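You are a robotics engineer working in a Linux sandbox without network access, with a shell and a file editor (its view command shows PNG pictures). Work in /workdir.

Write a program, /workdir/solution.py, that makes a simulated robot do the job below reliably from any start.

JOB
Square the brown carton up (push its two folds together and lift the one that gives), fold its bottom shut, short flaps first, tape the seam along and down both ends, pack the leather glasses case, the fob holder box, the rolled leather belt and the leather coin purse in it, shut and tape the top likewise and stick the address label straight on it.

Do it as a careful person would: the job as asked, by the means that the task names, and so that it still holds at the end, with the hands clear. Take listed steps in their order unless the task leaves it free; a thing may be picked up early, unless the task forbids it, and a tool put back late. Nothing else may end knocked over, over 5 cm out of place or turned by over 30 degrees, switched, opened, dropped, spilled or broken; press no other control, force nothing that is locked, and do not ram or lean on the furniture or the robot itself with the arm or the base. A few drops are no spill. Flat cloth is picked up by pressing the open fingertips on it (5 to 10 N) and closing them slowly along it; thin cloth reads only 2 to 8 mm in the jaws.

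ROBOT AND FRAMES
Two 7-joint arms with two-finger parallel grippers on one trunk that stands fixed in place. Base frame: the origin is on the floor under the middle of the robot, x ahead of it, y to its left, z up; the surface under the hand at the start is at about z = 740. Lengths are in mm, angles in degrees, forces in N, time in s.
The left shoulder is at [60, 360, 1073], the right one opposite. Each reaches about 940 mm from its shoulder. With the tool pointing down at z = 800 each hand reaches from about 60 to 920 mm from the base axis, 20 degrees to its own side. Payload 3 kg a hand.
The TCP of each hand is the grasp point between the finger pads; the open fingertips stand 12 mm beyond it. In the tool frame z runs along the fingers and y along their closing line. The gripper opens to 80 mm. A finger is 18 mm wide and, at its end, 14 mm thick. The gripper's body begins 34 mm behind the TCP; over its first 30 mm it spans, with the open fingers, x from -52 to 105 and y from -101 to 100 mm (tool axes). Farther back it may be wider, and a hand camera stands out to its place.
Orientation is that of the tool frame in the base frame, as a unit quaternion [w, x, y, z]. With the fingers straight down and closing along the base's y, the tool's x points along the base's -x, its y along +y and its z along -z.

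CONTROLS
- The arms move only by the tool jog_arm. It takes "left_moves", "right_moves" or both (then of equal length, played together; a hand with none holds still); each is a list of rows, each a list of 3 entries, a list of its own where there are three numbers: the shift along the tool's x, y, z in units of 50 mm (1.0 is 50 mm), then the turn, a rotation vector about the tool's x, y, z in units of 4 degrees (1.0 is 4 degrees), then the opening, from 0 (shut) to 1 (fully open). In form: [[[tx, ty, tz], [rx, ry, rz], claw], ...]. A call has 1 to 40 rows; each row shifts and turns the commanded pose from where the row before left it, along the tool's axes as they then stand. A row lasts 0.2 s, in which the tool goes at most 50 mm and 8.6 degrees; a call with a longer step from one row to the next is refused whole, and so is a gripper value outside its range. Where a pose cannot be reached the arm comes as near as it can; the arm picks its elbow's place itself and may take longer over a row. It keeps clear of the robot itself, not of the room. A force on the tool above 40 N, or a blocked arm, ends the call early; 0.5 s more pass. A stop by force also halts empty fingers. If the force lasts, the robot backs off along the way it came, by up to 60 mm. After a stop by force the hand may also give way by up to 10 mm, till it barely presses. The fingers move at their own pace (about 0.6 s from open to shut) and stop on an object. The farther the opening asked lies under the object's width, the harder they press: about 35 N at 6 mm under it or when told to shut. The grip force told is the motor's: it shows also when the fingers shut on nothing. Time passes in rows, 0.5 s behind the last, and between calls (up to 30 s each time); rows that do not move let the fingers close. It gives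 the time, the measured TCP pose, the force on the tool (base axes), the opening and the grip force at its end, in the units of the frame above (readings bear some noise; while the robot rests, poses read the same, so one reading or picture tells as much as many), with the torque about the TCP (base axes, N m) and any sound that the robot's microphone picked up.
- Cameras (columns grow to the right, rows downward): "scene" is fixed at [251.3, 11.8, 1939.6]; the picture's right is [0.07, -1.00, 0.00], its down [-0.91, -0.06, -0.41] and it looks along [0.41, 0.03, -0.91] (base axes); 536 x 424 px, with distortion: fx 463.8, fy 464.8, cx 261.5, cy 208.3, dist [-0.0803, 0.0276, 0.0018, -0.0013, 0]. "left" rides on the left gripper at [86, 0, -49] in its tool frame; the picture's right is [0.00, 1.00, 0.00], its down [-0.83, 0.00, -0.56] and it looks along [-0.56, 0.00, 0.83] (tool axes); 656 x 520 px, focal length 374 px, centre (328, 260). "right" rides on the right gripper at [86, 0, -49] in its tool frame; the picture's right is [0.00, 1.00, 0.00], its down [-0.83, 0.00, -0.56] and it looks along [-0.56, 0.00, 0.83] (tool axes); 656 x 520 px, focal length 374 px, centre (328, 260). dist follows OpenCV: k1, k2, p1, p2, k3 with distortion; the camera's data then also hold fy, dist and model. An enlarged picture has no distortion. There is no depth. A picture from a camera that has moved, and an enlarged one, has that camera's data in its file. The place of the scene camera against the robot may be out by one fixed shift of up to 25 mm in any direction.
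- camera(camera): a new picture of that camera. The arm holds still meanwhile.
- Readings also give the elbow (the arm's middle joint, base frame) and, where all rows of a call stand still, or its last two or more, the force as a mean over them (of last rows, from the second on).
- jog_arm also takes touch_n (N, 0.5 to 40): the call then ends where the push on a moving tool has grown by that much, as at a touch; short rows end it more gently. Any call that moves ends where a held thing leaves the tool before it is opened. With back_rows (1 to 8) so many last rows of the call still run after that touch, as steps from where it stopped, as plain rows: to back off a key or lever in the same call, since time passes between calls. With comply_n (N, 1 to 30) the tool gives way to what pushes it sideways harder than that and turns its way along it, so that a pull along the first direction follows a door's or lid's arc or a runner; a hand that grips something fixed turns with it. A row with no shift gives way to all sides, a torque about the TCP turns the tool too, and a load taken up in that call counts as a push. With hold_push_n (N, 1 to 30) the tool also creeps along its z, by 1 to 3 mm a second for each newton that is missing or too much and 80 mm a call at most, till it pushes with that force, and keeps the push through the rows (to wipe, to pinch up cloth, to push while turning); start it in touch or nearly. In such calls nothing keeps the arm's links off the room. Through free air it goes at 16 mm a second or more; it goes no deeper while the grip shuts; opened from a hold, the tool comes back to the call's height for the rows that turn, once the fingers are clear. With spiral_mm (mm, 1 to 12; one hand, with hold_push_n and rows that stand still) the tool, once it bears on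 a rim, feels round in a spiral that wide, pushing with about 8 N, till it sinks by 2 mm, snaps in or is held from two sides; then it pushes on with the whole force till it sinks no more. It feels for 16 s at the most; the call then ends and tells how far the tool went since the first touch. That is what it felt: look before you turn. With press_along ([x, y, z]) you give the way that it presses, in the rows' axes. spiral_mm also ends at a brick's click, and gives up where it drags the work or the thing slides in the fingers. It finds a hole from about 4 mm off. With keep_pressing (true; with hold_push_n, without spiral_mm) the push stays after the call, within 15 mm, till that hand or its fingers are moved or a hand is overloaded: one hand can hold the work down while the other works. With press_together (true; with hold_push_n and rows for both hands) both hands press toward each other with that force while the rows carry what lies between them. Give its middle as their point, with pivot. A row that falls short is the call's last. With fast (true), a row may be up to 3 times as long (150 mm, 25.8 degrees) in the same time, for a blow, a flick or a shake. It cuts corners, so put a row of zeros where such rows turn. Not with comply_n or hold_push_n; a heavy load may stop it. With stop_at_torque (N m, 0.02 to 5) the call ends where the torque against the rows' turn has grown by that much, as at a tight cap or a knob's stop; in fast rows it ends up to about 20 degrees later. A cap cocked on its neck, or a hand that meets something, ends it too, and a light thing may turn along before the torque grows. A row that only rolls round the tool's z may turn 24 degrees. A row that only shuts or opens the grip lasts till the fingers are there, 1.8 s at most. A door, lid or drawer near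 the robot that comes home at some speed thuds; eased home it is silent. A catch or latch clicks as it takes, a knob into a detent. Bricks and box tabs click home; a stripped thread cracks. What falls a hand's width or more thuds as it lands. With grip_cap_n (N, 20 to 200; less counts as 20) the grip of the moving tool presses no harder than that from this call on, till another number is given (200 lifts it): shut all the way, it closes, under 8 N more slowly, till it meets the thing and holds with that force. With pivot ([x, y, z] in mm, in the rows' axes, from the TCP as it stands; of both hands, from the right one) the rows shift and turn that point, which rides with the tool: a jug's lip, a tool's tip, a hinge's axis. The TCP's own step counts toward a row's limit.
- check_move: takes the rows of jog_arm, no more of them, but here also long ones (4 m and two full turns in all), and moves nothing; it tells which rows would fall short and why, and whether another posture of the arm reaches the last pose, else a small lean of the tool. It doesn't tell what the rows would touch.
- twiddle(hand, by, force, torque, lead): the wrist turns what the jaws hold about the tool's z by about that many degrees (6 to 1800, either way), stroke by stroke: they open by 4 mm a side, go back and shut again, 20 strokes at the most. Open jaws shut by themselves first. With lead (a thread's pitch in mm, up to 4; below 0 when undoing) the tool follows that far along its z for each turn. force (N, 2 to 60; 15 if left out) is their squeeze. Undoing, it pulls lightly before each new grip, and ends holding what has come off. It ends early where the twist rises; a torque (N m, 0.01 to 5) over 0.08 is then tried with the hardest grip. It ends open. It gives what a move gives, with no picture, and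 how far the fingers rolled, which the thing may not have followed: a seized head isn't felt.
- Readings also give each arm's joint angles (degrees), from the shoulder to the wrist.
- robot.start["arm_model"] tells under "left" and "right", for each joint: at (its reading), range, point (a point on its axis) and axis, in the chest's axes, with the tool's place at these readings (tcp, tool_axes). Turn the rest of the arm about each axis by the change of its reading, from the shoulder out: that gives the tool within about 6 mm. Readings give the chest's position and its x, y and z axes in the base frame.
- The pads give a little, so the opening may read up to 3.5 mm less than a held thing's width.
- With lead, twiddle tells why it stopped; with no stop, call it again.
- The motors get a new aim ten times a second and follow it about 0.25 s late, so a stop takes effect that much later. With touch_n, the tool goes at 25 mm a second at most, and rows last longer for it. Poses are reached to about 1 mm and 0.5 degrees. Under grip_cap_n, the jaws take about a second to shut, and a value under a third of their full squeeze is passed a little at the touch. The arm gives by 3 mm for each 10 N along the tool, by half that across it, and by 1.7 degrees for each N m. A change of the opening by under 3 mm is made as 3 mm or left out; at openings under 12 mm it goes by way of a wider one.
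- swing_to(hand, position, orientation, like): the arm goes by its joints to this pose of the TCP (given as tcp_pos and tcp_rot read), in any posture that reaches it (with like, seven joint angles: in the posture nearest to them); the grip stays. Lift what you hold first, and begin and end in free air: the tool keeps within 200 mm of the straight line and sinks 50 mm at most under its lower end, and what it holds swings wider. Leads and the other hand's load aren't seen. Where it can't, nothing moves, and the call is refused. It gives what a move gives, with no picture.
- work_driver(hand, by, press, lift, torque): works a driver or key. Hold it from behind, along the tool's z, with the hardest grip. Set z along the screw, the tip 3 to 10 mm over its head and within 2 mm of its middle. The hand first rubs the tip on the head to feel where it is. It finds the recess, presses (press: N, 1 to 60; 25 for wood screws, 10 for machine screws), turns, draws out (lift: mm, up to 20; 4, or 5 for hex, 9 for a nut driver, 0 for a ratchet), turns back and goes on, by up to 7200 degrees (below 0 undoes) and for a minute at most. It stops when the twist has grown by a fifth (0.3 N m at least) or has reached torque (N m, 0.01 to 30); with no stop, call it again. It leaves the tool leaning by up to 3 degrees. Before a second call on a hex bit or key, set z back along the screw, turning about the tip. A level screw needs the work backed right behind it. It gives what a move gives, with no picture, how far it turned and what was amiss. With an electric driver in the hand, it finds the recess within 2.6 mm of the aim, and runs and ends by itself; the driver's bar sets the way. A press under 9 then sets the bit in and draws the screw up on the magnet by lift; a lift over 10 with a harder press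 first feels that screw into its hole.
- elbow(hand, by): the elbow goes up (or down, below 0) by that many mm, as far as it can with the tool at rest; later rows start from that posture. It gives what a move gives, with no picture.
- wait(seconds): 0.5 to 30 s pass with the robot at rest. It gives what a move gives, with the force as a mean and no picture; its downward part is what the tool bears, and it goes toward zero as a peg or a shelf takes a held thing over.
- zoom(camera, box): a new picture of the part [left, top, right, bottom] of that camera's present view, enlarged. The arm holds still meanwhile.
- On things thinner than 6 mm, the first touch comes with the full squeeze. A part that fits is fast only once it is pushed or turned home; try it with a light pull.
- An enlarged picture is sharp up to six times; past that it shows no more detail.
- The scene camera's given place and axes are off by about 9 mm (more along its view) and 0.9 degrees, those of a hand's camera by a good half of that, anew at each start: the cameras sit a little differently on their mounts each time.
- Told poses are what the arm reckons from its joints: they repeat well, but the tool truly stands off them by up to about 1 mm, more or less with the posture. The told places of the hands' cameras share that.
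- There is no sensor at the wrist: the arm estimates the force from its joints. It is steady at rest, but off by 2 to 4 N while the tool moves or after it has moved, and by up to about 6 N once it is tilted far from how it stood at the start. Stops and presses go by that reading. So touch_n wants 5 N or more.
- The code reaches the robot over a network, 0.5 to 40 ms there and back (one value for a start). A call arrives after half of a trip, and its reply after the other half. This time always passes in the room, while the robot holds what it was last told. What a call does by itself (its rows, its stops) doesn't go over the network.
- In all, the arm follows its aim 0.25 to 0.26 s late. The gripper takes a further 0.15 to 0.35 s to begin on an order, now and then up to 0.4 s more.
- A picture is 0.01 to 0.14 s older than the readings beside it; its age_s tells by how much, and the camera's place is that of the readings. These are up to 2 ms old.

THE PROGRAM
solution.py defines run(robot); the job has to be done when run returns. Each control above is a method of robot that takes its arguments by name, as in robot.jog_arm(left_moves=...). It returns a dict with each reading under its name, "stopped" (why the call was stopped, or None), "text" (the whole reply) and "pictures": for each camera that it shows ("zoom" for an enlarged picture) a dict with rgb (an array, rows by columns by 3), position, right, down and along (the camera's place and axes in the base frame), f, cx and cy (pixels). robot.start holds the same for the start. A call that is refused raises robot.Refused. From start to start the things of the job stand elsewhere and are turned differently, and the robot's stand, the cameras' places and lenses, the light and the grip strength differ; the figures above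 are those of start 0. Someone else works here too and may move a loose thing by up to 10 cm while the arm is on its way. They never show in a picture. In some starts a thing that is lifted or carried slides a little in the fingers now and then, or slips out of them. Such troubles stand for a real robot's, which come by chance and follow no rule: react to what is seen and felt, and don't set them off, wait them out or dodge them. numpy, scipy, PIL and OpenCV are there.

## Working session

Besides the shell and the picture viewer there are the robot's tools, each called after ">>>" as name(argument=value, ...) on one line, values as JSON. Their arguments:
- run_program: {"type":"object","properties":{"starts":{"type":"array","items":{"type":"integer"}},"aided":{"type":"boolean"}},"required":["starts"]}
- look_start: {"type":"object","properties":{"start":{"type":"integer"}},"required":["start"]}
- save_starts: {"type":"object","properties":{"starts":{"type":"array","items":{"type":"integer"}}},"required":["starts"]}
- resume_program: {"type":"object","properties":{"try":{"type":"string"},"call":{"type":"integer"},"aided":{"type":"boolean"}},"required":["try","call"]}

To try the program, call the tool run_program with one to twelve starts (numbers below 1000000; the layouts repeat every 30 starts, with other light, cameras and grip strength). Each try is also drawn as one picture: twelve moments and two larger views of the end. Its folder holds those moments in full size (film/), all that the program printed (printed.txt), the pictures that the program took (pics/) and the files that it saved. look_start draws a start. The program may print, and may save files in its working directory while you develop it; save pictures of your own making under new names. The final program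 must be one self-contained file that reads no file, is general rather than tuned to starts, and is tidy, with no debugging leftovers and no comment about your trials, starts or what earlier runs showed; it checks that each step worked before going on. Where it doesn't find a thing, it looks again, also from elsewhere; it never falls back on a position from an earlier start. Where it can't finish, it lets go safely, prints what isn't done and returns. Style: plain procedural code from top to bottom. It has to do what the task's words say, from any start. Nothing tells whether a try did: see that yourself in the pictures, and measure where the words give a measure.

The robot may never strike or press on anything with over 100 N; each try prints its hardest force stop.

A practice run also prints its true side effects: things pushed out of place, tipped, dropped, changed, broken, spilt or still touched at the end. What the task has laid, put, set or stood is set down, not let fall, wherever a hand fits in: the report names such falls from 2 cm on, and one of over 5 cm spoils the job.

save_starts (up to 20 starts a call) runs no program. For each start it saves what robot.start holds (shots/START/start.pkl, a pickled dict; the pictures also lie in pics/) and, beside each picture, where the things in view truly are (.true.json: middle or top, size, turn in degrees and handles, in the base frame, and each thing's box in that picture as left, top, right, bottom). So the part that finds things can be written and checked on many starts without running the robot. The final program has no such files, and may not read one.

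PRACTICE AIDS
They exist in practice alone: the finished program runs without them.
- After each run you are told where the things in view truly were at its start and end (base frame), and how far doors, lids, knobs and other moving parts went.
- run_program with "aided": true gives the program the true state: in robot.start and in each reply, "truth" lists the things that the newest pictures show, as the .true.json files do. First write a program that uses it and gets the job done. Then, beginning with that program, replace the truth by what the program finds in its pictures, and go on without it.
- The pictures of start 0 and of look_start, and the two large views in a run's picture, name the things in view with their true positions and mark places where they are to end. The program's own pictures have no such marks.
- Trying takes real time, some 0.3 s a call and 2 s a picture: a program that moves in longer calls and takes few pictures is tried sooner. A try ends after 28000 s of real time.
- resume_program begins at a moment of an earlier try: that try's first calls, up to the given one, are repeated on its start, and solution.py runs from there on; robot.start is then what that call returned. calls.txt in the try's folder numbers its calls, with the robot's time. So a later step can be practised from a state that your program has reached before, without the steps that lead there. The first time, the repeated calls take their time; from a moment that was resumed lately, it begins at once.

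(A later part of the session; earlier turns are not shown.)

```bash
cd /workdir && ls && wc -l src/*.py
```

```text
__pycache__
dev
pics
runs
shots
solution.py
src
start0
tmp
  259 src/1_base.py
  102 src/2_cameras.py
  100 src/3_shapes.py
  142 src/4_vision.py
  237 src/5_erect.py
  195 src/6a_flaps.py
  179 src/6b_tape.py
  106 src/7_pack.py
   85 src/8_label.py
   56 src/9_job.py
  196 src/hook.py
 1657 total
```

```bash
cd /workdir && cat src/1_base.py src/2_cameras.py
```

```text
"""Erects a flat carton, packs it, tapes it shut and labels it.

Lengths are in mm and angles in degrees, all in the base frame. A pose is a pair
(position, rotation matrix); a waypoint may add the gripper's opening as a third entry.
"""
from contextlib import suppress
from itertools import combinations, cycle
from types import SimpleNamespace

import cv2
import numpy as np
from scipy.optimize import least_squares, minimize
from scipy.spatial.transform import Rotation

LEFT, RIGHT = 'left', 'right'
SIDE = {LEFT: 1, RIGHT: -1}
X, Y, Z = np.eye(3)
TABLE = 740.0
CLEAR = 1060.0              # hands at this height pass over everything
TIP = 12.0                  # fingertips beyond the TCP

bot = SimpleNamespace(robot=None, reading=None, aim={}, claw={}, held={}, fix={}, green={}, heard='')


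class Failed(Exception):
    """A step did not work."""


# ---------------------------------------------------------------- geometry

def vec(*values):
    return np.array(values, float)


def unit(v):
    return v / np.linalg.norm(v, axis=-1, keepdims=True)


def sin(angle):
    return np.sin(np.radians(angle))


def cos(angle):
    return np.cos(np.radians(angle))


def wrap(angle, period=360):
    return (angle + period / 2) % period - period / 2


def heading(angle):
    return vec(cos(angle), sin(angle), 0)


def bearing(v):
    return np.degrees(np.arctan2(v[1], v[0]))


def turn(axis, angle):
    return Rotation.from_rotvec(axis * angle, degrees=True).as_matrix()


def turn_between(a, b):
    """Rotation vector from orientation a to b, in a's axes."""
    return Rotation.from_matrix(a.T @ b).as_rotvec(degrees=True)


def tool(along, closing):
    """Orientation with the fingers pointing along one way and closing along another."""
    z = unit(along)
    y = unit(closing - z * (closing @ z))
    return np.column_stack([np.cross(y, z), y, z])


def down(yaw=0):
    """Fingers straight down, the hand camera looking toward the heading yaw."""
    return tool(-Z, heading(yaw + 90))


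def by_tip(point, rotation, x=0, y=0):
    """Pose that brings the point (x, y) of the fingertips' plane to a place."""
    return point - rotation @ vec(x, y, TIP), rotation


# ---------------------------------------------------------------- motion

def command(name, **arguments):
    try:
        reply = getattr(bot.robot, name)(**arguments)
    except bot.robot.Refused as refusal:
        raise Failed(f'{name} was refused: {refusal}')
    if 'left_tcp_pos' in reply:
        bot.reading = reply
    bot.heard += ''.join(line for line in reply['text'].splitlines() if 'heard' in line)
    return reply


def pose(hand):
    w, x, y, z = bot.reading[hand + '_tcp_rot']
    return vec(*bot.reading[hand + '_tcp_pos']), Rotation.from_quat([x, y, z, w]).as_matrix()


def force(hand):
    return vec(*bot.reading[hand + '_wrist_force'])


def opening(hand):
    return bot.reading[hand + '_opening']


def lag(hand):
    """How far something holds a hand off its aim; the arm gives by a millimetre for 2 to 3 N."""
    return pose(hand)[0] - bot.aim[hand][0]


def plan_rows(paths, step, sweep):
    """Rows that take each hand through its waypoints in step, and where each hand ends."""
    now = {hand: (*bot.aim[hand], bot.claw[hand]) for hand in paths}
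    rows = {hand: [] for hand in paths}
    for k in range(max(map(len, paths.values()))):
        legs = {}
        for hand, path in paths.items():
            place, rotation, claw = now[hand]
            goal = path[min(k, len(path) - 1)]
            now[hand] = goal[0], goal[1], goal[2] if len(goal) > 2 else claw
            legs[hand] = goal[0] - place, rotation, turn_between(rotation, goal[1])
        count = int(np.ceil(max(max(np.linalg.norm(way) / step, np.linalg.norm(spin) / sweep, 0.5)
                                for way, _, spin in legs.values())))
        for hand, (way, rotation, spin) in legs.items():
            for i in range(count):
                axes = rotation @ turn(spin, i / count)
                rows[hand].append([list(axes.T @ way / count / 50), list(spin / count / 4),
                                   float(now[hand][2])])
    return rows, now


def move(left=None, right=None, step=45, sweep=8, rest=0, **options):
    """Take the hands through a waypoint, or a list of them, at step mm and sweep degrees a row.

    Gives False where a touch that was asked for (touch_n) ended the way early."""
    paths = {hand: path if isinstance(path, list) else [path]
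             for hand, path in ((LEFT, left), (RIGHT, right)) if path is not None}
    rows, ends = plan_rows(paths, step, sweep)
    for hand in paths:
        rows[hand] += [[[0, 0, 0], [0, 0, 0], float(ends[hand][2])]] * rest
        bot.claw[hand] = ends[hand][2]
    for first in range(0, max(map(len, rows.values())), 40):
        reply = command('jog_arm', **{hand + '_moves': rows[hand][first:first + 40] for hand in paths}, **options)
        if reply['stopped'] or 'out of reach' in reply['text']:
            for hand in paths:
                bot.aim[hand] = pose(hand)
            if 'as much as was asked' in (reply['stopped'] or ''):
                return False
            raise Failed(reply['stopped'] or 'a pose was out of reach')
    for hand in paths:
        bot.aim[hand] = ends[hand][:2]
    return True


def in_step(moments):
    """Each hand's list of waypoints from a series of moments that name both hands."""
    moments = list(moments)
    return {hand: [moment[hand] for moment in moments] for hand in moments[0]}


def go(hand, path, **pace):
    return move(**{hand: path}, **pace)


def hears(sound, hand, path, **pace):
    """Move a hand, and tell whether a sound came with it."""
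    bot.heard = ''
    go(hand, path, **pace)
    return sound in bot.heard


def shifted(hand, way):
    return bot.aim[hand][0] + way, bot.aim[hand][1]


def back_off(hand, way):
    """Leave a touch, and take up the hand's aim from where it then rests."""
    go(hand, shifted(hand, way), step=15, rest=1)
    bot.aim[hand] = pose(hand)


def grip(hand, claw, **options):
    go(hand, (*bot.aim[hand], claw), rest=2, **options)


def holds(hand):
    """Whether a hand still has the thing that it took."""
    item = bot.held[hand]
    return item is not None and bot.claw[hand] == 0 and 0.5 * item.width - 1 < opening(hand) < item.width + 8


def close_on(hand, item, **options):
    """Shut a hand on a thing, and feel that it is between the fingers."""
    grip(hand, 0, **options)
    bot.held[hand] = item
    if not holds(hand):
        bot.held[hand] = None
        grip(hand, 1)
        raise Failed(f'the {item.name} was missed')
    if item.home is None:
        item.home = item.at


def pinches_card(hand):
    return 1 < opening(hand) < 8


def swing(hand, goal, joints, direct=False):
    """Go through free air to a pose, in the arm posture nearest to the given joint angles."""
    x, y, z, w = Rotation.from_matrix(goal[1]).as_quat().tolist()
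    try:
        reply = command('swing_to', hand=hand, position=goal[0].tolist(), orientation=[w, x, y, z],
                        like=[float(angle) for angle in joints])
    except Failed:
        if direct:
            raise
        ready(hand)
        ready(hand, SIDE[hand] * joints[6])
        return swing(hand, goal, joints, direct=True)
    bot.aim[hand] = pose(hand) if reply['stopped'] else goal[:2]
    if reply['stopped']:
        raise Failed(reply['stopped'])


def ready(hand, yaw=0, place=(480, 420, 1050)):
    """Swing a hand to its own side, fingers down, in the plain elbow-up posture."""
    place = vec(*place) * vec(1, SIDE[hand], 1)
    swing(hand, (place, down(yaw)), [0, -10, 0, 135, 0, 55, SIDE[hand] * yaw], direct=True)


def way_out(hand, height=CLEAR):
    """Waypoints up to a height and over to the hand's own side, where it opens unless it holds something."""
    (x, y, z), rotation = bot.aim[hand]
    z, side = max(z, height), SIDE[hand]
    return [(vec(x, y, z), rotation), (vec(min(x, 660), side * max(side * y, 240), z), rotation, 1 - holds(hand))]


def withdraw():
    move(way_out(LEFT), way_out(RIGHT))


def retreat():
    """Let go of any flap, and draw the hands out of the work one by one, wherever they are in it."""
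    for hand in filter(pinches_card, SIDE):
        grip(hand, 0.3)
    for hand in SIDE:
        place, rotation = bot.aim[hand]
        with suppress(Failed):
            if place[2] < 1100:
                back_off(hand, 40 * (Z if holds(hand) else -rotation[:, 2]))
        with suppress(Failed):
            go(hand, way_out(hand, CLEAR + 90 * holds(hand)), step=30)


# ---------------------------------------------------------------- cameras

def corrected(picture, fix):
    """The picture with its camera's place and axes set right by a shift and a turn in its mount."""
    mount = picture.mount
    return SimpleNamespace(**{**vars(picture), 'place': picture.told_place + mount @ fix[:3],
                              'axes': turn(mount @ fix[3:], 1) @ picture.told_axes})


def take(hand):
    """A picture of a hand's camera; it knows which of its parts the hands hide."""
    data = command('camera', camera=hand)['pictures'][hand]
    picture = SimpleNamespace(
        camera=hand, rgb=np.asarray(data['rgb'], np.uint8), f=data['f'], centre=vec(data['cx'], data['cy']),
        told_place=vec(*data['position']), mount=pose(hand)[1],
        told_axes=np.column_stack([unit(vec(*data[axis])) for axis in ('right', 'down', 'along')]),
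        hands=[solid for other in SIDE for solid in hand_shape(other)[3 if other == hand else 0:]])
    return corrected(picture, bot.fix[hand])


def look_pose(target, yaw, distance, lean=0):
    """Pose from which a hand camera, facing the heading yaw, has a point well clear of the fingers."""
    rotation = turn(heading(yaw - 90), lean) @ down(yaw)
    return target - rotation @ (vec(86, 0, -49) + distance * vec(-0.46, 0, 0.89)), rotation


def project(picture, points):
    seen = (points - picture.place) @ picture.axes
    return picture.centre + picture.f * seen[..., :2] / np.maximum(seen[..., 2:], 1)


def rays(picture, pixels):
    flat = (pixels - picture.centre) / picture.f
    return unit(np.concatenate([flat, np.ones_like(flat[..., :1])], -1) @ picture.axes.T)


def features(picture):
    grey = cv2.cvtColor(picture.rgb, cv2.COLOR_RGB2GRAY)
    grey = cv2.normalize(cv2.GaussianBlur(grey, (0, 0), 0.7), None, 0, 255, cv2.NORM_MINMAX)
    points, marks = cv2.SIFT_create(1500, contrastThreshold=0.015, enable_precise_upscale=True
                                    ).detectAndCompute(grey, None)
    return np.array([point.pt for point in points]), marks


def ray_gaps(a, b, pixels_a, pixels_b):
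    """How far the rays of matched pixels miss each other (in pixels), and where they come closest."""
    u, v, base = rays(a, pixels_a), rays(b, pixels_b), b.place - a.place
    normal = np.cross(u, v)
    size = np.linalg.norm(normal, axis=1) + 1e-9
    range_a = np.sum(np.cross(base, v) * normal, 1) / size ** 2
    range_b = np.sum(np.cross(base, u) * normal, 1) / size ** 2
    gaps = normal @ base / size / np.hypot(range_a / a.f, range_b / b.f)
    return gaps, a.place + u * range_a[:, None]


def fit_cameras(pictures):
    """Find the hand cameras' mounting errors, so that the rays of features seen twice meet."""
    found, pairs = [features(picture) for picture in pictures], []
    for i, j in combinations(range(len(pictures)), 2):
        if np.linalg.norm(pictures[i].place - pictures[j].place) < 60:
            continue
        matches = [best for best, second in cv2.BFMatcher().knnMatch(found[i][1], found[j][1], k=2)
                   if best.distance < 0.75 * second.distance]
        if len(matches) < 5:
            continue
        a, b = found[i][0][[m.queryIdx for m in matches]], found[j][0][[m.trainIdx for m in matches]]
        gaps, points = ray_gaps(pictures[i], pictures[j], a, b)
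        keep = (abs(gaps) < 35) & (abs(points - vec(800, 0, 850)) < vec(400, 650, 220)).all(1)
        if keep.sum() >= 5:
            pairs.append((i, j, a[keep], b[keep]))
    spread = np.repeat([5, 0.5, 5, 0.5], 3)

    def misses(fixes):
        fix = dict(zip(SIDE, fixes.reshape(2, 6)))
        views = [corrected(picture, fix[picture.camera]) for picture in pictures]
        return np.concatenate([ray_gaps(views[i], views[j], a, b)[0] for i, j, a, b in pairs]
                              + [0.5 * fixes / spread])

    fixes = np.zeros(12)
    for scale in (10, 3, 1):
        fixes = least_squares(misses, fixes, loss='cauchy', f_scale=scale, x_scale=spread, max_nfev=25).x
    bot.fix = dict(zip(SIDE, fixes.reshape(2, 6)))
    return np.sum(abs(misses(fixes)) < 1)


def calibrate_cameras():
    """Look at the table's things from several sides with each hand."""
    pictures = []
    for hand, side in SIDE.items():
        ready(hand)
    for hand, side in SIDE.items():
        for x, y, z, yaw, lean in ((660, 370, 980, 0, 0), (700, 370, 1000, 0, -25), (720, 420, 980, -75, 0),
                                   (720, 120, 1000, -20, 10), (700, 60, 1020, 10, -15), (720, 260, 980, 65, 0)):
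            rotation = turn(heading(side * yaw - 90), lean) @ down(side * yaw)
            go(hand, (vec(x, side * y, z), rotation), rest=1)
            pictures.append(take(hand))
        ready(hand)
    if fit_cameras(pictures) < 100:
        raise Failed('the cameras could not be matched to each other')
    return [corrected(picture, bot.fix[picture.camera]) for picture in pictures]
```

```bash
cd /workdir && cat src/3_shapes.py src/4_vision.py
```

```text
# ---------------------------------------------------------------- shapes
# A shape is a list of convex solids, each given by its corners.

LONG, WIDE, FLAP, CARD = 200.0, 140.0, 70.0, 3.5    # the carton's walls, flaps and thickness
LONG_HINGE, SHORT_HINGE = 48.0, 44.0                # the flaps' hinges from the walls' middle
UPRIGHT, BOTTOM_UP = TABLE + 50, TABLE + 119        # the height of the walls' middle
LID = 50.0                                          # a shut end's face above it
CORNERS = np.array([[i, j, k] for i in (-1, 1) for j in (-1, 1) for k in (0, 1)], float)


def block(length, width, low, high, x=0, y=0):
    return CORNERS * vec(length / 2, width / 2, high - low) + vec(x, y, low)


def drum(radius, low, high, x=0, y=0):
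    return np.array([heading(angle) * radius + vec(x, y, z) for angle in range(0, 360, 20) for z in (low, high)])


def placed(shape, x, y, yaw):
    rotation = turn(Z, yaw).T
    return [solid @ rotation + vec(x, y, 0) for solid in shape]


def tube(angle, upper, lower):
    """The carton about its middle, axis up and long walls along x, its walls meeting at an angle.

    upper and lower are each end's flaps (right, far, left, near), in degrees folded inward."""
    across = heading(angle)
    sides = [(-across * WIDE / 2, X, LONG), (X * LONG / 2, across, WIDE),
             (across * WIDE / 2, -X, LONG), (-X * LONG / 2, -across, WIDE)]
    shape = []
    for k, (middle, along, size) in enumerate(sides):
        out, hinge = vec(along[1], -along[0], 0), SHORT_HINGE if k % 2 else LONG_HINGE
        shape.append(middle - hinge * Z + CORNERS @ [along * size / 2, out * CARD / 2, 2 * hinge * Z]
                     + out * CARD / 2)
        for way, fold in (Z, upper[k]), (-Z, lower[k]):
            reach, face = way * cos(fold) - out * sin(fold), out * cos(fold) + way * sin(fold)
            shape.append(middle + way * hinge + face * CARD / 2
                         + CORNERS @ [along * (size / 2 - 2), face * CARD / 2, reach * FLAP])
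    return shape


def standing(level, x, y, yaw, angle, *flaps):
    """The carton on end: bottom up on its open top flaps, or upright on its shut bottom."""
    shape = tube(angle, flaps, [0 if level == BOTTOM_UP else 90] * 4)
    return placed([solid + level * Z for solid in shape], x, y, yaw)


def lying(x, y, yaw, angle):
    """The carton on the long wall with its middle at (x, y), axis toward yaw, opened to the right."""
    axes = np.array([-Y, Z, -X])
    middle = heading(angle) * WIDE / 2 @ axes + (TABLE + CARD) * Z
    return placed([solid @ axes + middle for solid in tube(angle, [0] * 4, [0] * 4)], x, y, yaw)


def rounded(length, width, height, radius):
    bulges = [radius * (heading(a) * cos(b) + Z * sin(b)) for a in (0, 45, 90) for b in (0, 45, 90)]
    halves = [vec(length, width, height) / 2 - radius + bulge for bulge in bulges]
    return [np.vstack([block(2 * x, 2 * y, height / 2 - z, height / 2 + z) for x, y, z in halves])]


BOARD_TOP = TABLE + 6
LABEL_TOP = TABLE + 75
HUB = vec(35.3, 9.1, 29)        # the gun's hub and roller, from its middle
ROLLER = vec(142, -51, 0)
GUN_LEVEL = TABLE + 29


def thing(name, colour, shape, level, top, width=0, height=0, period=180, least=1.0):
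    """A thing's shape stands on its level and is widest at top above it; least is the agreement that finds it."""
    return SimpleNamespace(name=name, colour=colour, shape=shape, level=level, top=top, width=width, height=height,
                           period=period, least=least, at=None, home=None)


HANDLE = np.vstack([block(130, 22.3, -9, 9, -87.3, -17.3), block(124, 14.3, -14, 14, -87.3, -17.3)])
BOARD = thing('order board', 'not green', [block(290, 200, 0, 6)], TABLE, 6)
GUN = thing('tape gun', 'red', [drum(36.7, 28, 29, *HUB[:2]), HANDLE], GUN_LEVEL, 22, 24, period=360)
LABEL = thing('address label', 'white', [block(114, 76, 0, 0)], LABEL_TOP, 0)
CASE = thing('glasses case', 'red', rounded(146, 53, 29, 14), BOARD_TOP, 24, 52, 30, least=0.7)
FOB_BOX = thing('fob holder box', 'blue', [block(84, 51, 0, 24), block(88, 55, 24, 34)], BOARD_TOP, 26, 55, 34, least=0.7)
BELT = thing('belt', 'dark brown', [drum(27.5, 23, 28)], BOARD_TOP, 27, 58, 28, period=10, least=0.7)
PURSE = thing('coin purse', 'tan', rounded(78, 55, 22, 10), BOARD_TOP, 16, 54, 22, least=0.7)
CARTON = SimpleNamespace(level=BOTTOM_UP, at=None)      # at: x, y, yaw, wall angle and the four upper flaps


def shape_at(item, x, y, yaw):
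    return placed([solid + item.level * Z for solid in item.shape], x, y, yaw)


def hand_shape(hand):
    """A hand with its fingers and wrist, a little oversize, where it is now."""
    place, rotation = pose(hand)
    half = opening(hand) / 2
    parts = [block(70, 215, -110, -30), block(50, 40, -90, -40, 88), drum(55, -260, -100)]
    for side in 1, -1:
        parts += [np.vstack([block(24, 20, 0, 15, 0, side * (half + 7)),
                             block(28, 32, -34, -15, 0, side * (half + 15))])]
    return [solid @ rotation.T + place for solid in parts]


# ---------------------------------------------------------------- finding things

def cover(picture, shape):
    """The pixels that a shape covers."""
    mask = np.zeros(picture.rgb.shape[:2], np.uint8)
    for solid in shape:
        pixels = np.clip(project(picture, solid), -4000, 4000)
        cv2.fillConvexPoly(mask, cv2.convexHull(np.int32(pixels * 16)), 1, shift=4)
    return mask


def tints(picture):
    """Each pixel's redness, blueness and lightness (log ratios) against the green table's."""
    logs = np.log(cv2.GaussianBlur(picture.rgb.astype(np.float32), (0, 0), 1.0) + 4)
    red, blue, light = logs[..., 0] - logs[..., 1], logs[..., 2] - logs[..., 1], logs[..., 1]
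    green = (red + blue < -0.2) & (red < 0.02) & (blue < 0) & (light > 3.6)
    if green.mean() > 0.1 or picture.camera not in bot.green:
        bot.green[picture.camera] = [np.median(layer[green]) for layer in (red, blue, light)]
    return [layer - table for layer, table in zip((red, blue, light), bot.green[picture.camera])]


def evidence(picture, colour, hidden=()):
    """How much each pixel speaks for (up to 1) or against (down to -1) a colour; 0 where it is hidden."""
    red, blue, light = tints(picture)
    if colour == 'brown':
        grey = np.clip((red - 0.08) / 0.06, 0, 1)
        score = np.clip((red - blue - 0.31) / 0.12, 0.6 * grey - 1, 1)
        score[(red > 0.8) | (red + blue < -0.15)] = -0.4
    elif colour == 'not green':
        score = (np.maximum(red, blue) - 0.17) / 0.08
    elif colour == 'red':
        score = np.minimum(red - 0.7, red + blue - 0.45) / 0.12
    elif colour == 'blue':
        score = np.minimum(blue - red - 0.05, blue - 0.15) / 0.1
    elif colour == 'dark brown':
        score = np.minimum(np.minimum(red + blue - 0.34, 0.75 - red), red - blue + 0.1) / 0.06
    elif colour == 'white':
        score = np.minimum(light - 0.1, 2 * (0.35 - red + blue)) / 0.15
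    else:
        tan = cv2.GaussianBlur(red + 0.35 * blue, (0, 0), 1.5)
        board = cover(picture, shape_at(BOARD, *BOARD.at)) > cover(picture, standing(UPRIGHT, *CARTON.at))
        wood = board & (red - blue > 0.35) & (red < 0.6)
        tan -= np.median(tan[wood]) if wood.sum() > 5000 else 0.26
        score = np.minimum(np.minimum(tan - 0.032, 0.13 - tan) / 0.02, (light + 0.25) / 0.1)
    return np.float32(np.clip(score, -1, 1) * (1 - cover(picture, [*picture.hands, *hidden])))


def agreement(views, shape):
    """The evidence inside a shape's outlines, less that just outside them; near 2 for a perfect match."""
    inside, outside = [], []
    for picture, score in views:
        mask = cover(picture, shape)
        reach = int(max(6, 5 * picture.f / max(80, np.linalg.norm(shape[0].mean(0) - picture.place))))
        rim = cv2.dilate(mask, np.ones((2 * reach + 1,) * 2)) - mask
        core = cv2.erode(mask, np.ones((2 * reach + 1,) * 2))
        inside.append(score[(mask > core) & (score != 0)])
        outside.append(score[(rim > 0) & (score != 0)])
    inside, outside = np.concatenate(inside), np.concatenate(outside)
    return inside.mean() - outside.mean() if min(len(inside), len(outside)) > 200 else 0.0


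def mismatch(views, shape):
    """The evidence against a shape, summed over the pixels that it covers."""
    masks = [cover(picture, shape) for picture, _ in views]
    return -sum(cv2.mean(score, mask)[0] * cv2.countNonZero(mask) for (_, score), mask in zip(views, masks))


def refine(views, model, values, steps):
    """Adjust the values that have a step, till the model's shape covers the most evidence."""
    values, steps = vec(*values), vec(*steps)
    free = np.eye(len(values))[steps > 0] * steps

    def cost(change):
        return mismatch(views, model(*(values + change @ free)))

    best = np.zeros(len(free))
    for size in 1, -0.4, 0.15:
        simplex = best + np.vstack([0 * best, size * np.eye(len(best))])
        best = minimize(cost, best, method='Nelder-Mead', options={
            'initial_simplex': simplex, 'xatol': 0.02, 'fatol': 1e9, 'maxfev': 80 * len(best)}).x
    return values + best @ free


def search(views, model, level, yaws, region):
    """The place and yaw in a region (x from, to, y from, to) at which a model's plan fits best."""
    cell, reach = 3.0, 75
    xs, ys = (np.arange(low, high + cell, cell) for low, high in (region[:2], region[2:]))
    grid = np.stack(np.meshgrid(xs[0] + cell * np.arange(-reach, len(xs) + reach),
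                                ys[0] + cell * np.arange(-reach, len(ys) + reach), [level]), -1)[:, :, 0]
    plan = sum(cv2.remap(cv2.blur(score, (3, 3)), np.float32(project(picture, grid)), None, cv2.INTER_LINEAR)
               for picture, score in views)
    best = -np.inf, None
    for yaw in yaws:
        mask = np.zeros((2 * reach + 1,) * 2, np.uint8)
        for solid in model(0, 0, yaw):
            cv2.fillConvexPoly(mask, cv2.convexHull(np.int32(np.round(solid[:, :2] / cell) + reach)), 1)
        rim = cv2.dilate(mask, np.ones((7, 7))) - mask
        scores = cv2.matchTemplate(plan, np.float32(mask / mask.sum() - 0.6 * rim / rim.sum()), cv2.TM_CCORR)
        _, top, _, (i, j) = cv2.minMaxLoc(scores)
        if top > best[0]:
            best = top, (xs[i], ys[j], yaw)
    return best[1]


def locate(item, pictures, region, hidden=()):
    """A thing's place and yaw from pictures, and how well its shape agrees with them."""
    views = [(picture, evidence(picture, item.colour, hidden)) for picture in pictures]

    def model(x, y, yaw):
        return shape_at(item, x, y, yaw)

    rough = search(views, model, item.level + item.top, range(-90, item.period - 90, 10), region)
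    x, y, yaw = refine(views, model, rough, (5, 5, 5 * (item.period > 10)))
    return vec(x, y, wrap(yaw, item.period)), agreement(views, model(x, y, yaw))


def see(item, pictures, region, hidden=()):
    """Take up a thing's place, if the pictures show it in a region. Tells whether they do."""
    at, quality = locate(item, pictures, region, hidden)
    if quality > item.least:
        item.at = at
    return quality > item.least


def around(point, reach):
    return point[0] - reach, point[0] + reach, point[1] - reach, point[1] + reach


def survey():
    """Set the cameras right, and find the order board and the tape gun."""
    pictures = calibrate_cameras()
    for item, hand, place in (BOARD, LEFT, vec(730, 340, TABLE)), (GUN, RIGHT, vec(730, -290, TABLE)):
        views = [picture for picture in pictures if picture.camera == hand]
        for yaw in 0, -60, 40:
            if see(item, views, around(place, 190)):
                break
            go(hand, look_pose(place, SIDE[hand] * yaw, 420), rest=1)
            views = [take(hand)]
        else:
            raise Failed(f'the {item.name} was not found')
```

```bash
cd /workdir && cat src/5_erect.py
```

```text
# ---------------------------------------------------------------- looking at the carton

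WORKPLACE = vec(648, -35, 0)        # where the carton stands, seam along x, while it is shut and taped


def carton_views(target, yaw):
    """Both hands look at the carton from their own sides."""
    withdraw()
    for hand, side in SIDE.items():
        swing(hand, look_pose(target, -side * yaw, 420), [20, 10, 0, 100, 0, 70, 20 - yaw])
    hidden = placed([block(296, 206, TABLE, TABLE + 40)], *BOARD.at)
    hidden += placed([drum(58, TABLE, TABLE + 60, *HUB[:2]), block(310, 60, TABLE, TABLE + 55, 0, -30)], *GUN.at)
    return [(picture, evidence(picture, 'brown', hidden)) for picture in map(take, SIDE)]


def find_lying():
    """Place, yaw and opening angle of the carton where it lies; None if it is not seen lying."""
    for target, yaw in (vec(680, 0, 790), 65), (vec(700, 0, 830), 35):
        views = carton_views(target, yaw)
        fits = []
        for guess in 2, 32:
            rough = search(views, lambda *at: lying(*at, guess), TABLE + WIDE * sin(guess) * 0.6 + 8,
                           range(-60, 61, 10), (540, 900, -100, 260))
            values = refine(views, lying, (*rough, guess), (8, 8, 4, 3))
            fits.append((agreement(views, lying(*values)), values))
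        quality, values = max(fits, key=lambda fit: fit[0])
        if quality > 1.1:
            return values
    return None


def find_standing(*guess):
    """Take up how the standing carton and its upper flaps are, starting from a guess or from how they were."""
    def model(*values):
        return standing(CARTON.level, *values)

    guess = guess or CARTON.at
    for yaw in 65, 35:
        views = carton_views(vec(*guess[:2], CARTON.level), yaw)
        for ways in [(0, 0)], [(x, y) for x in (-70, 0, 70) for y in (-70, 0, 70)]:
            fits = [refine(views, model, (guess[0] + x, guess[1] + y, *guess[2:]), (20, 20, 10, 8, 0, 0, 0, 0))
                    for x, y in ways]
            values = max(fits, key=lambda fit: agreement(views, model(*fit)))
            for flap in np.eye(8)[[4, 6, 5, 7]]:
                folds = values @ flap, -60, -30, 0, 30, 60, 90
                values = min((values + flap * (fold - folds[0]) for fold in folds),
                             key=lambda other: round(mismatch(views, model(*other)) / 150))
            values = refine(views, model, values, (4, 4, 2, 2, 8, 8, 8, 8))
            values[2], values[4:] = wrap(values[2], 180), np.minimum(values[4:], 90)
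            if agreement(views, model(*values)) > 1.2:
                CARTON.at = values
                return
    raise Failed('the standing carton was not found')


def long_flaps():
    return CARTON.at[[4, 6]]


def carton_axes(at=None):
    """The point under the carton's middle, and the directions along its seam and to the left of it."""
    x, y, yaw = (CARTON.at if at is None else at)[:3]
    return vec(x, y, 0), heading(yaw), heading(yaw + 90)


# ---------------------------------------------------------------- squaring the carton up

def slide_flat(at, goal):
    """Press a fingertip of each hand on the flat carton and take it to a goal (x, y, yaw)."""
    def fingers(part, height):
        x, y, yaw = at + (goal - at) * part
        return {hand: (*by_tip(vec(x, y, TABLE + height + thick) + across * heading(yaw + 90),
                               down(-SIDE[hand] * 90)), 0)
                for hand, across, thick in ((LEFT, 82, 8), (RIGHT, -105, 12))}

    move(**fingers(0, 60))
    move(**fingers(0, 7), step=12)
    move(**fingers(0, -5), step=2, rest=1)
    move(**in_step(fingers(part, -5) for part in np.linspace(0.2, 1, 5)), step=12)
    move(**fingers(1, 60), step=20)


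def push_folds(x, y, yaw, height):
    """Push the flat carton's folds together and lift the right one, met at a height, so that the tube opens."""
    ahead, left = heading(yaw), heading(yaw + 90)

    def fingers(angle, slide, press, lift=0):
        fixed = vec(x, y, TABLE + lift) - 12 * ahead + (LONG / 2 - slide) * left
        giving = fixed - (LONG + WIDE * cos(angle)) * left + (height + WIDE * (sin(angle) - sin(2))) * Z
        lean = np.interp(angle, [55, 78], [8, 18])
        return {LEFT: (*by_tip(fixed - press * left + (1.5 + 18 * sin(lean)) * Z,
                               turn(ahead, -lean) @ down(yaw - 90), x=-9), 0),
                RIGHT: (*by_tip(giving + press * left, turn(ahead, 8) @ down(yaw + 90), x=-9), 0)}

    def arc(*angles):
        return in_step(fingers(angle, np.interp(angle, [10, 60], [0, 125]), np.interp(angle, [8, 12, 30], [8, 4, 1]))
                       for angle in angles)

    def squeeze():
        return (lag(LEFT) - lag(RIGHT)) @ left

    move(**fingers(2, 0, -10, 40))
    move(**fingers(2, 0, -10, 14), step=10)
    move(**in_step([fingers(2, 0, -10), fingers(2, 0, -4)]), step=2)
    move(**arc(2), step=1)
    move(**arc(3, 5, 8), step=3)
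    if squeeze() > 6:
        move(**arc(12, 17, 22, 26, 31), step=6, sweep=2)
        if squeeze() < 9:
            move(**arc(*np.linspace(36, 78, 10)), step=6, sweep=2)
            move(**in_step(fingers(angle, np.interp(angle, [36, 60], [45, 125]), 0) for angle in range(72, 35, -6)),
                 step=8)
        else:
            move(**arc(26, 17, 8, 3), step=6)
    move(shifted(LEFT, 12 * left), shifted(RIGHT, -35 * left), step=6)


def stand_up(x, y, yaw, angle):
    """Pinch the upper bottom flap of the opened carton and tip the carton onto its far end."""
    height = WIDE * sin(angle) + 1.5 * CARD
    hinge = vec(x, y, TABLE + height) - LONG_HINGE * heading(yaw) - WIDE / 2 * cos(angle) * heading(yaw + 90)
    goal = vec(WORKPLACE[0] + height / 2, 0, 0)

    def holding(tilt, part, lift, back=0):
        course = yaw * (1 - part)
        along = heading(course) * cos(tilt) - Z * sin(tilt)
        place = (hinge + (goal - hinge) * part) * vec(1, 1, 0)
        place[2] = TABLE + (2 * LONG_HINGE + FLAP) * sin(tilt) + height * cos(tilt) + lift
        return place - along * (FLAP - 15 + back), tool(along, np.cross(heading(course + 90), along))

    bend = 10
    bend_lift = hinge[2] - holding(bend, 0, 0)[0][2] + (FLAP - 15) * sin(bend)
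    ready(LEFT)
    swing(RIGHT, holding(bend, 0, bend_lift + 130, 70), [54, 27, -6, 137, -126, 63, 78])
    go(RIGHT, (*holding(bend, 0, bend_lift - 5, 50), 0.55))
    go(RIGHT, holding(bend, 0, bend_lift - 3), step=12)
    grip(RIGHT, 0)
    if not pinches_card(RIGHT):
        raise Failed('the flap was missed')
    go(RIGHT, [holding(tilt, part, lift) for tilt, part, lift in
               ((12, 0, 8), (25, 0.1, 12), (40, 0.3, 12), (55, 0.5, 12), (70, 0.75, 12), (90, 1, 14))], step=15, sweep=4)
    go(RIGHT, holding(90, 1, -2), step=5, rest=2)
    grip(RIGHT, 0.4)
    go(RIGHT, shifted(RIGHT, 60 * Z), step=15)


def erect_carton():
    """Bring the flat carton between the board and the tape gun, open it where it lies and stand it bottom up."""
    goal = vec(612, min(shape_at(BOARD, *BOARD.at)[0][:, 1].min() - 36, 200) - LONG / 2, 0)
    heights = cycle((8.4, 7.3, 9.5))
    for _ in range(8):
        values = find_lying()
        if values is None or values[3] > 16:
            break
        if (abs(values[:3] - goal) > (10, 6, 3)).any():
            slide_flat(values[:3], goal)
        else:
            push_folds(*values[:3], next(heights))
    else:
        raise Failed('the carton did not open')
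    if values is not None:
        stand_up(*values)
    find_standing(WORKPLACE[0], 0, -90, 34, 0, 0, 0, 0)


def squeeze_standing():
    """Push the standing carton's two folds together, far beyond square, and hold them till the creases take."""
    x, y, yaw, angle = CARTON.at[:4]
    course = wrap(yaw + angle / 2 + 90, 180) - 90       # along the folds' bisector, to the right

    def fingers(now, part, gap, lift=0):
        middle = vec(x, y, 0) + (vec(WORKPLACE[0], 0, 0) - vec(x, y, 0)) * part + (BOTTOM_UP + 16 + lift) * Z
        way = course + (-90 - course) * part
        diagonal = LONG * heading(way - now / 2) + WIDE * heading(way + now / 2)
        moment = {}
        for hand, side in SIDE.items():
            along = side * heading(way) * cos(10) - Z * sin(10)
            point = middle - side * (diagonal / 2 + (2 + gap) * heading(way))
            moment[hand] = (*by_tip(point, tool(along, np.cross(along, Z)), x=9), 0)
        return moment

    for hand in SIDE:
        ready(hand)
        swing(hand, fingers(angle, 0, 60, 170)[hand], [5, 42, -5, 104, 88, 82, 33])
    move(**fingers(angle, 0, 25))
    move(**fingers(angle, 0, 0), step=8)
    move(**in_step(fingers(now, min(1, (now - angle) / 30), 0) for now in np.linspace(angle, 135, 16)[1:]), step=4)
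    command('wait', seconds=30)
    move(**in_step(fingers(now, 1, 0) for now in np.linspace(135, 80, 9)), step=6)
    move(**fingers(80, 1, 40), step=15)
    find_standing(WORKPLACE[0], 0, -138, 96, 0, 0, 0, 0)


def align():
    """Pinch both long flaps and set the open carton at the workplace, square and with its seam along x."""
    start = CARTON.at[:4]
    goal = vec(*WORKPLACE, 91.5 if CARTON.level == BOTTOM_UP else start[3])

    def pinch(part, height, claw):
        x, y, yaw, angle = start + (goal - start) * part
        offset = heading(yaw + angle) * WIDE / 2 + heading(yaw + 90) * CARD / 2 + heading(yaw) * 55
        return {hand: (vec(x, y, CARTON.level + LONG_HINGE + FLAP - 18 + height) + side * offset, down(yaw), claw)
                for hand, side in SIDE.items()}

    withdraw()
    move(**pinch(0, 70, 0.5))
    move(**pinch(0, 0, 0.5), step=15)
    move(**pinch(0, 0, 0), rest=3)
    if not all(map(pinches_card, SIDE)):
        raise Failed('a flap was missed')
    move(**in_step([pinch(part, 3, 0) for part in np.linspace(0, 1, 9)] + [pinch(1, -1, 0)]), step=10, sweep=4, rest=1)
    move(**pinch(1, -1, 0.5), rest=2)
    move(**pinch(1, 70, 0.5), step=20)
    find_standing(*goal, *CARTON.at[4:])


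def at_workplace():
    return (abs(CARTON.at[:3] - WORKPLACE) < (12, 15, 5)).all()


def set_square():
    """Align the open carton till it stands square at the workplace; a taped bottom keeps it square."""
    for _ in range(4):
        if at_workplace() and (CARTON.level == UPRIGHT or abs(CARTON.at[3] - 90.5) < 2.5):
            return
        align()
    raise Failed('the carton did not stay square')


def square_carton():
    """Crease the standing tube so that it springs back to square."""
    for _ in range(3):
        if CARTON.at[3] < 95:
            squeeze_standing()
    set_square()
```

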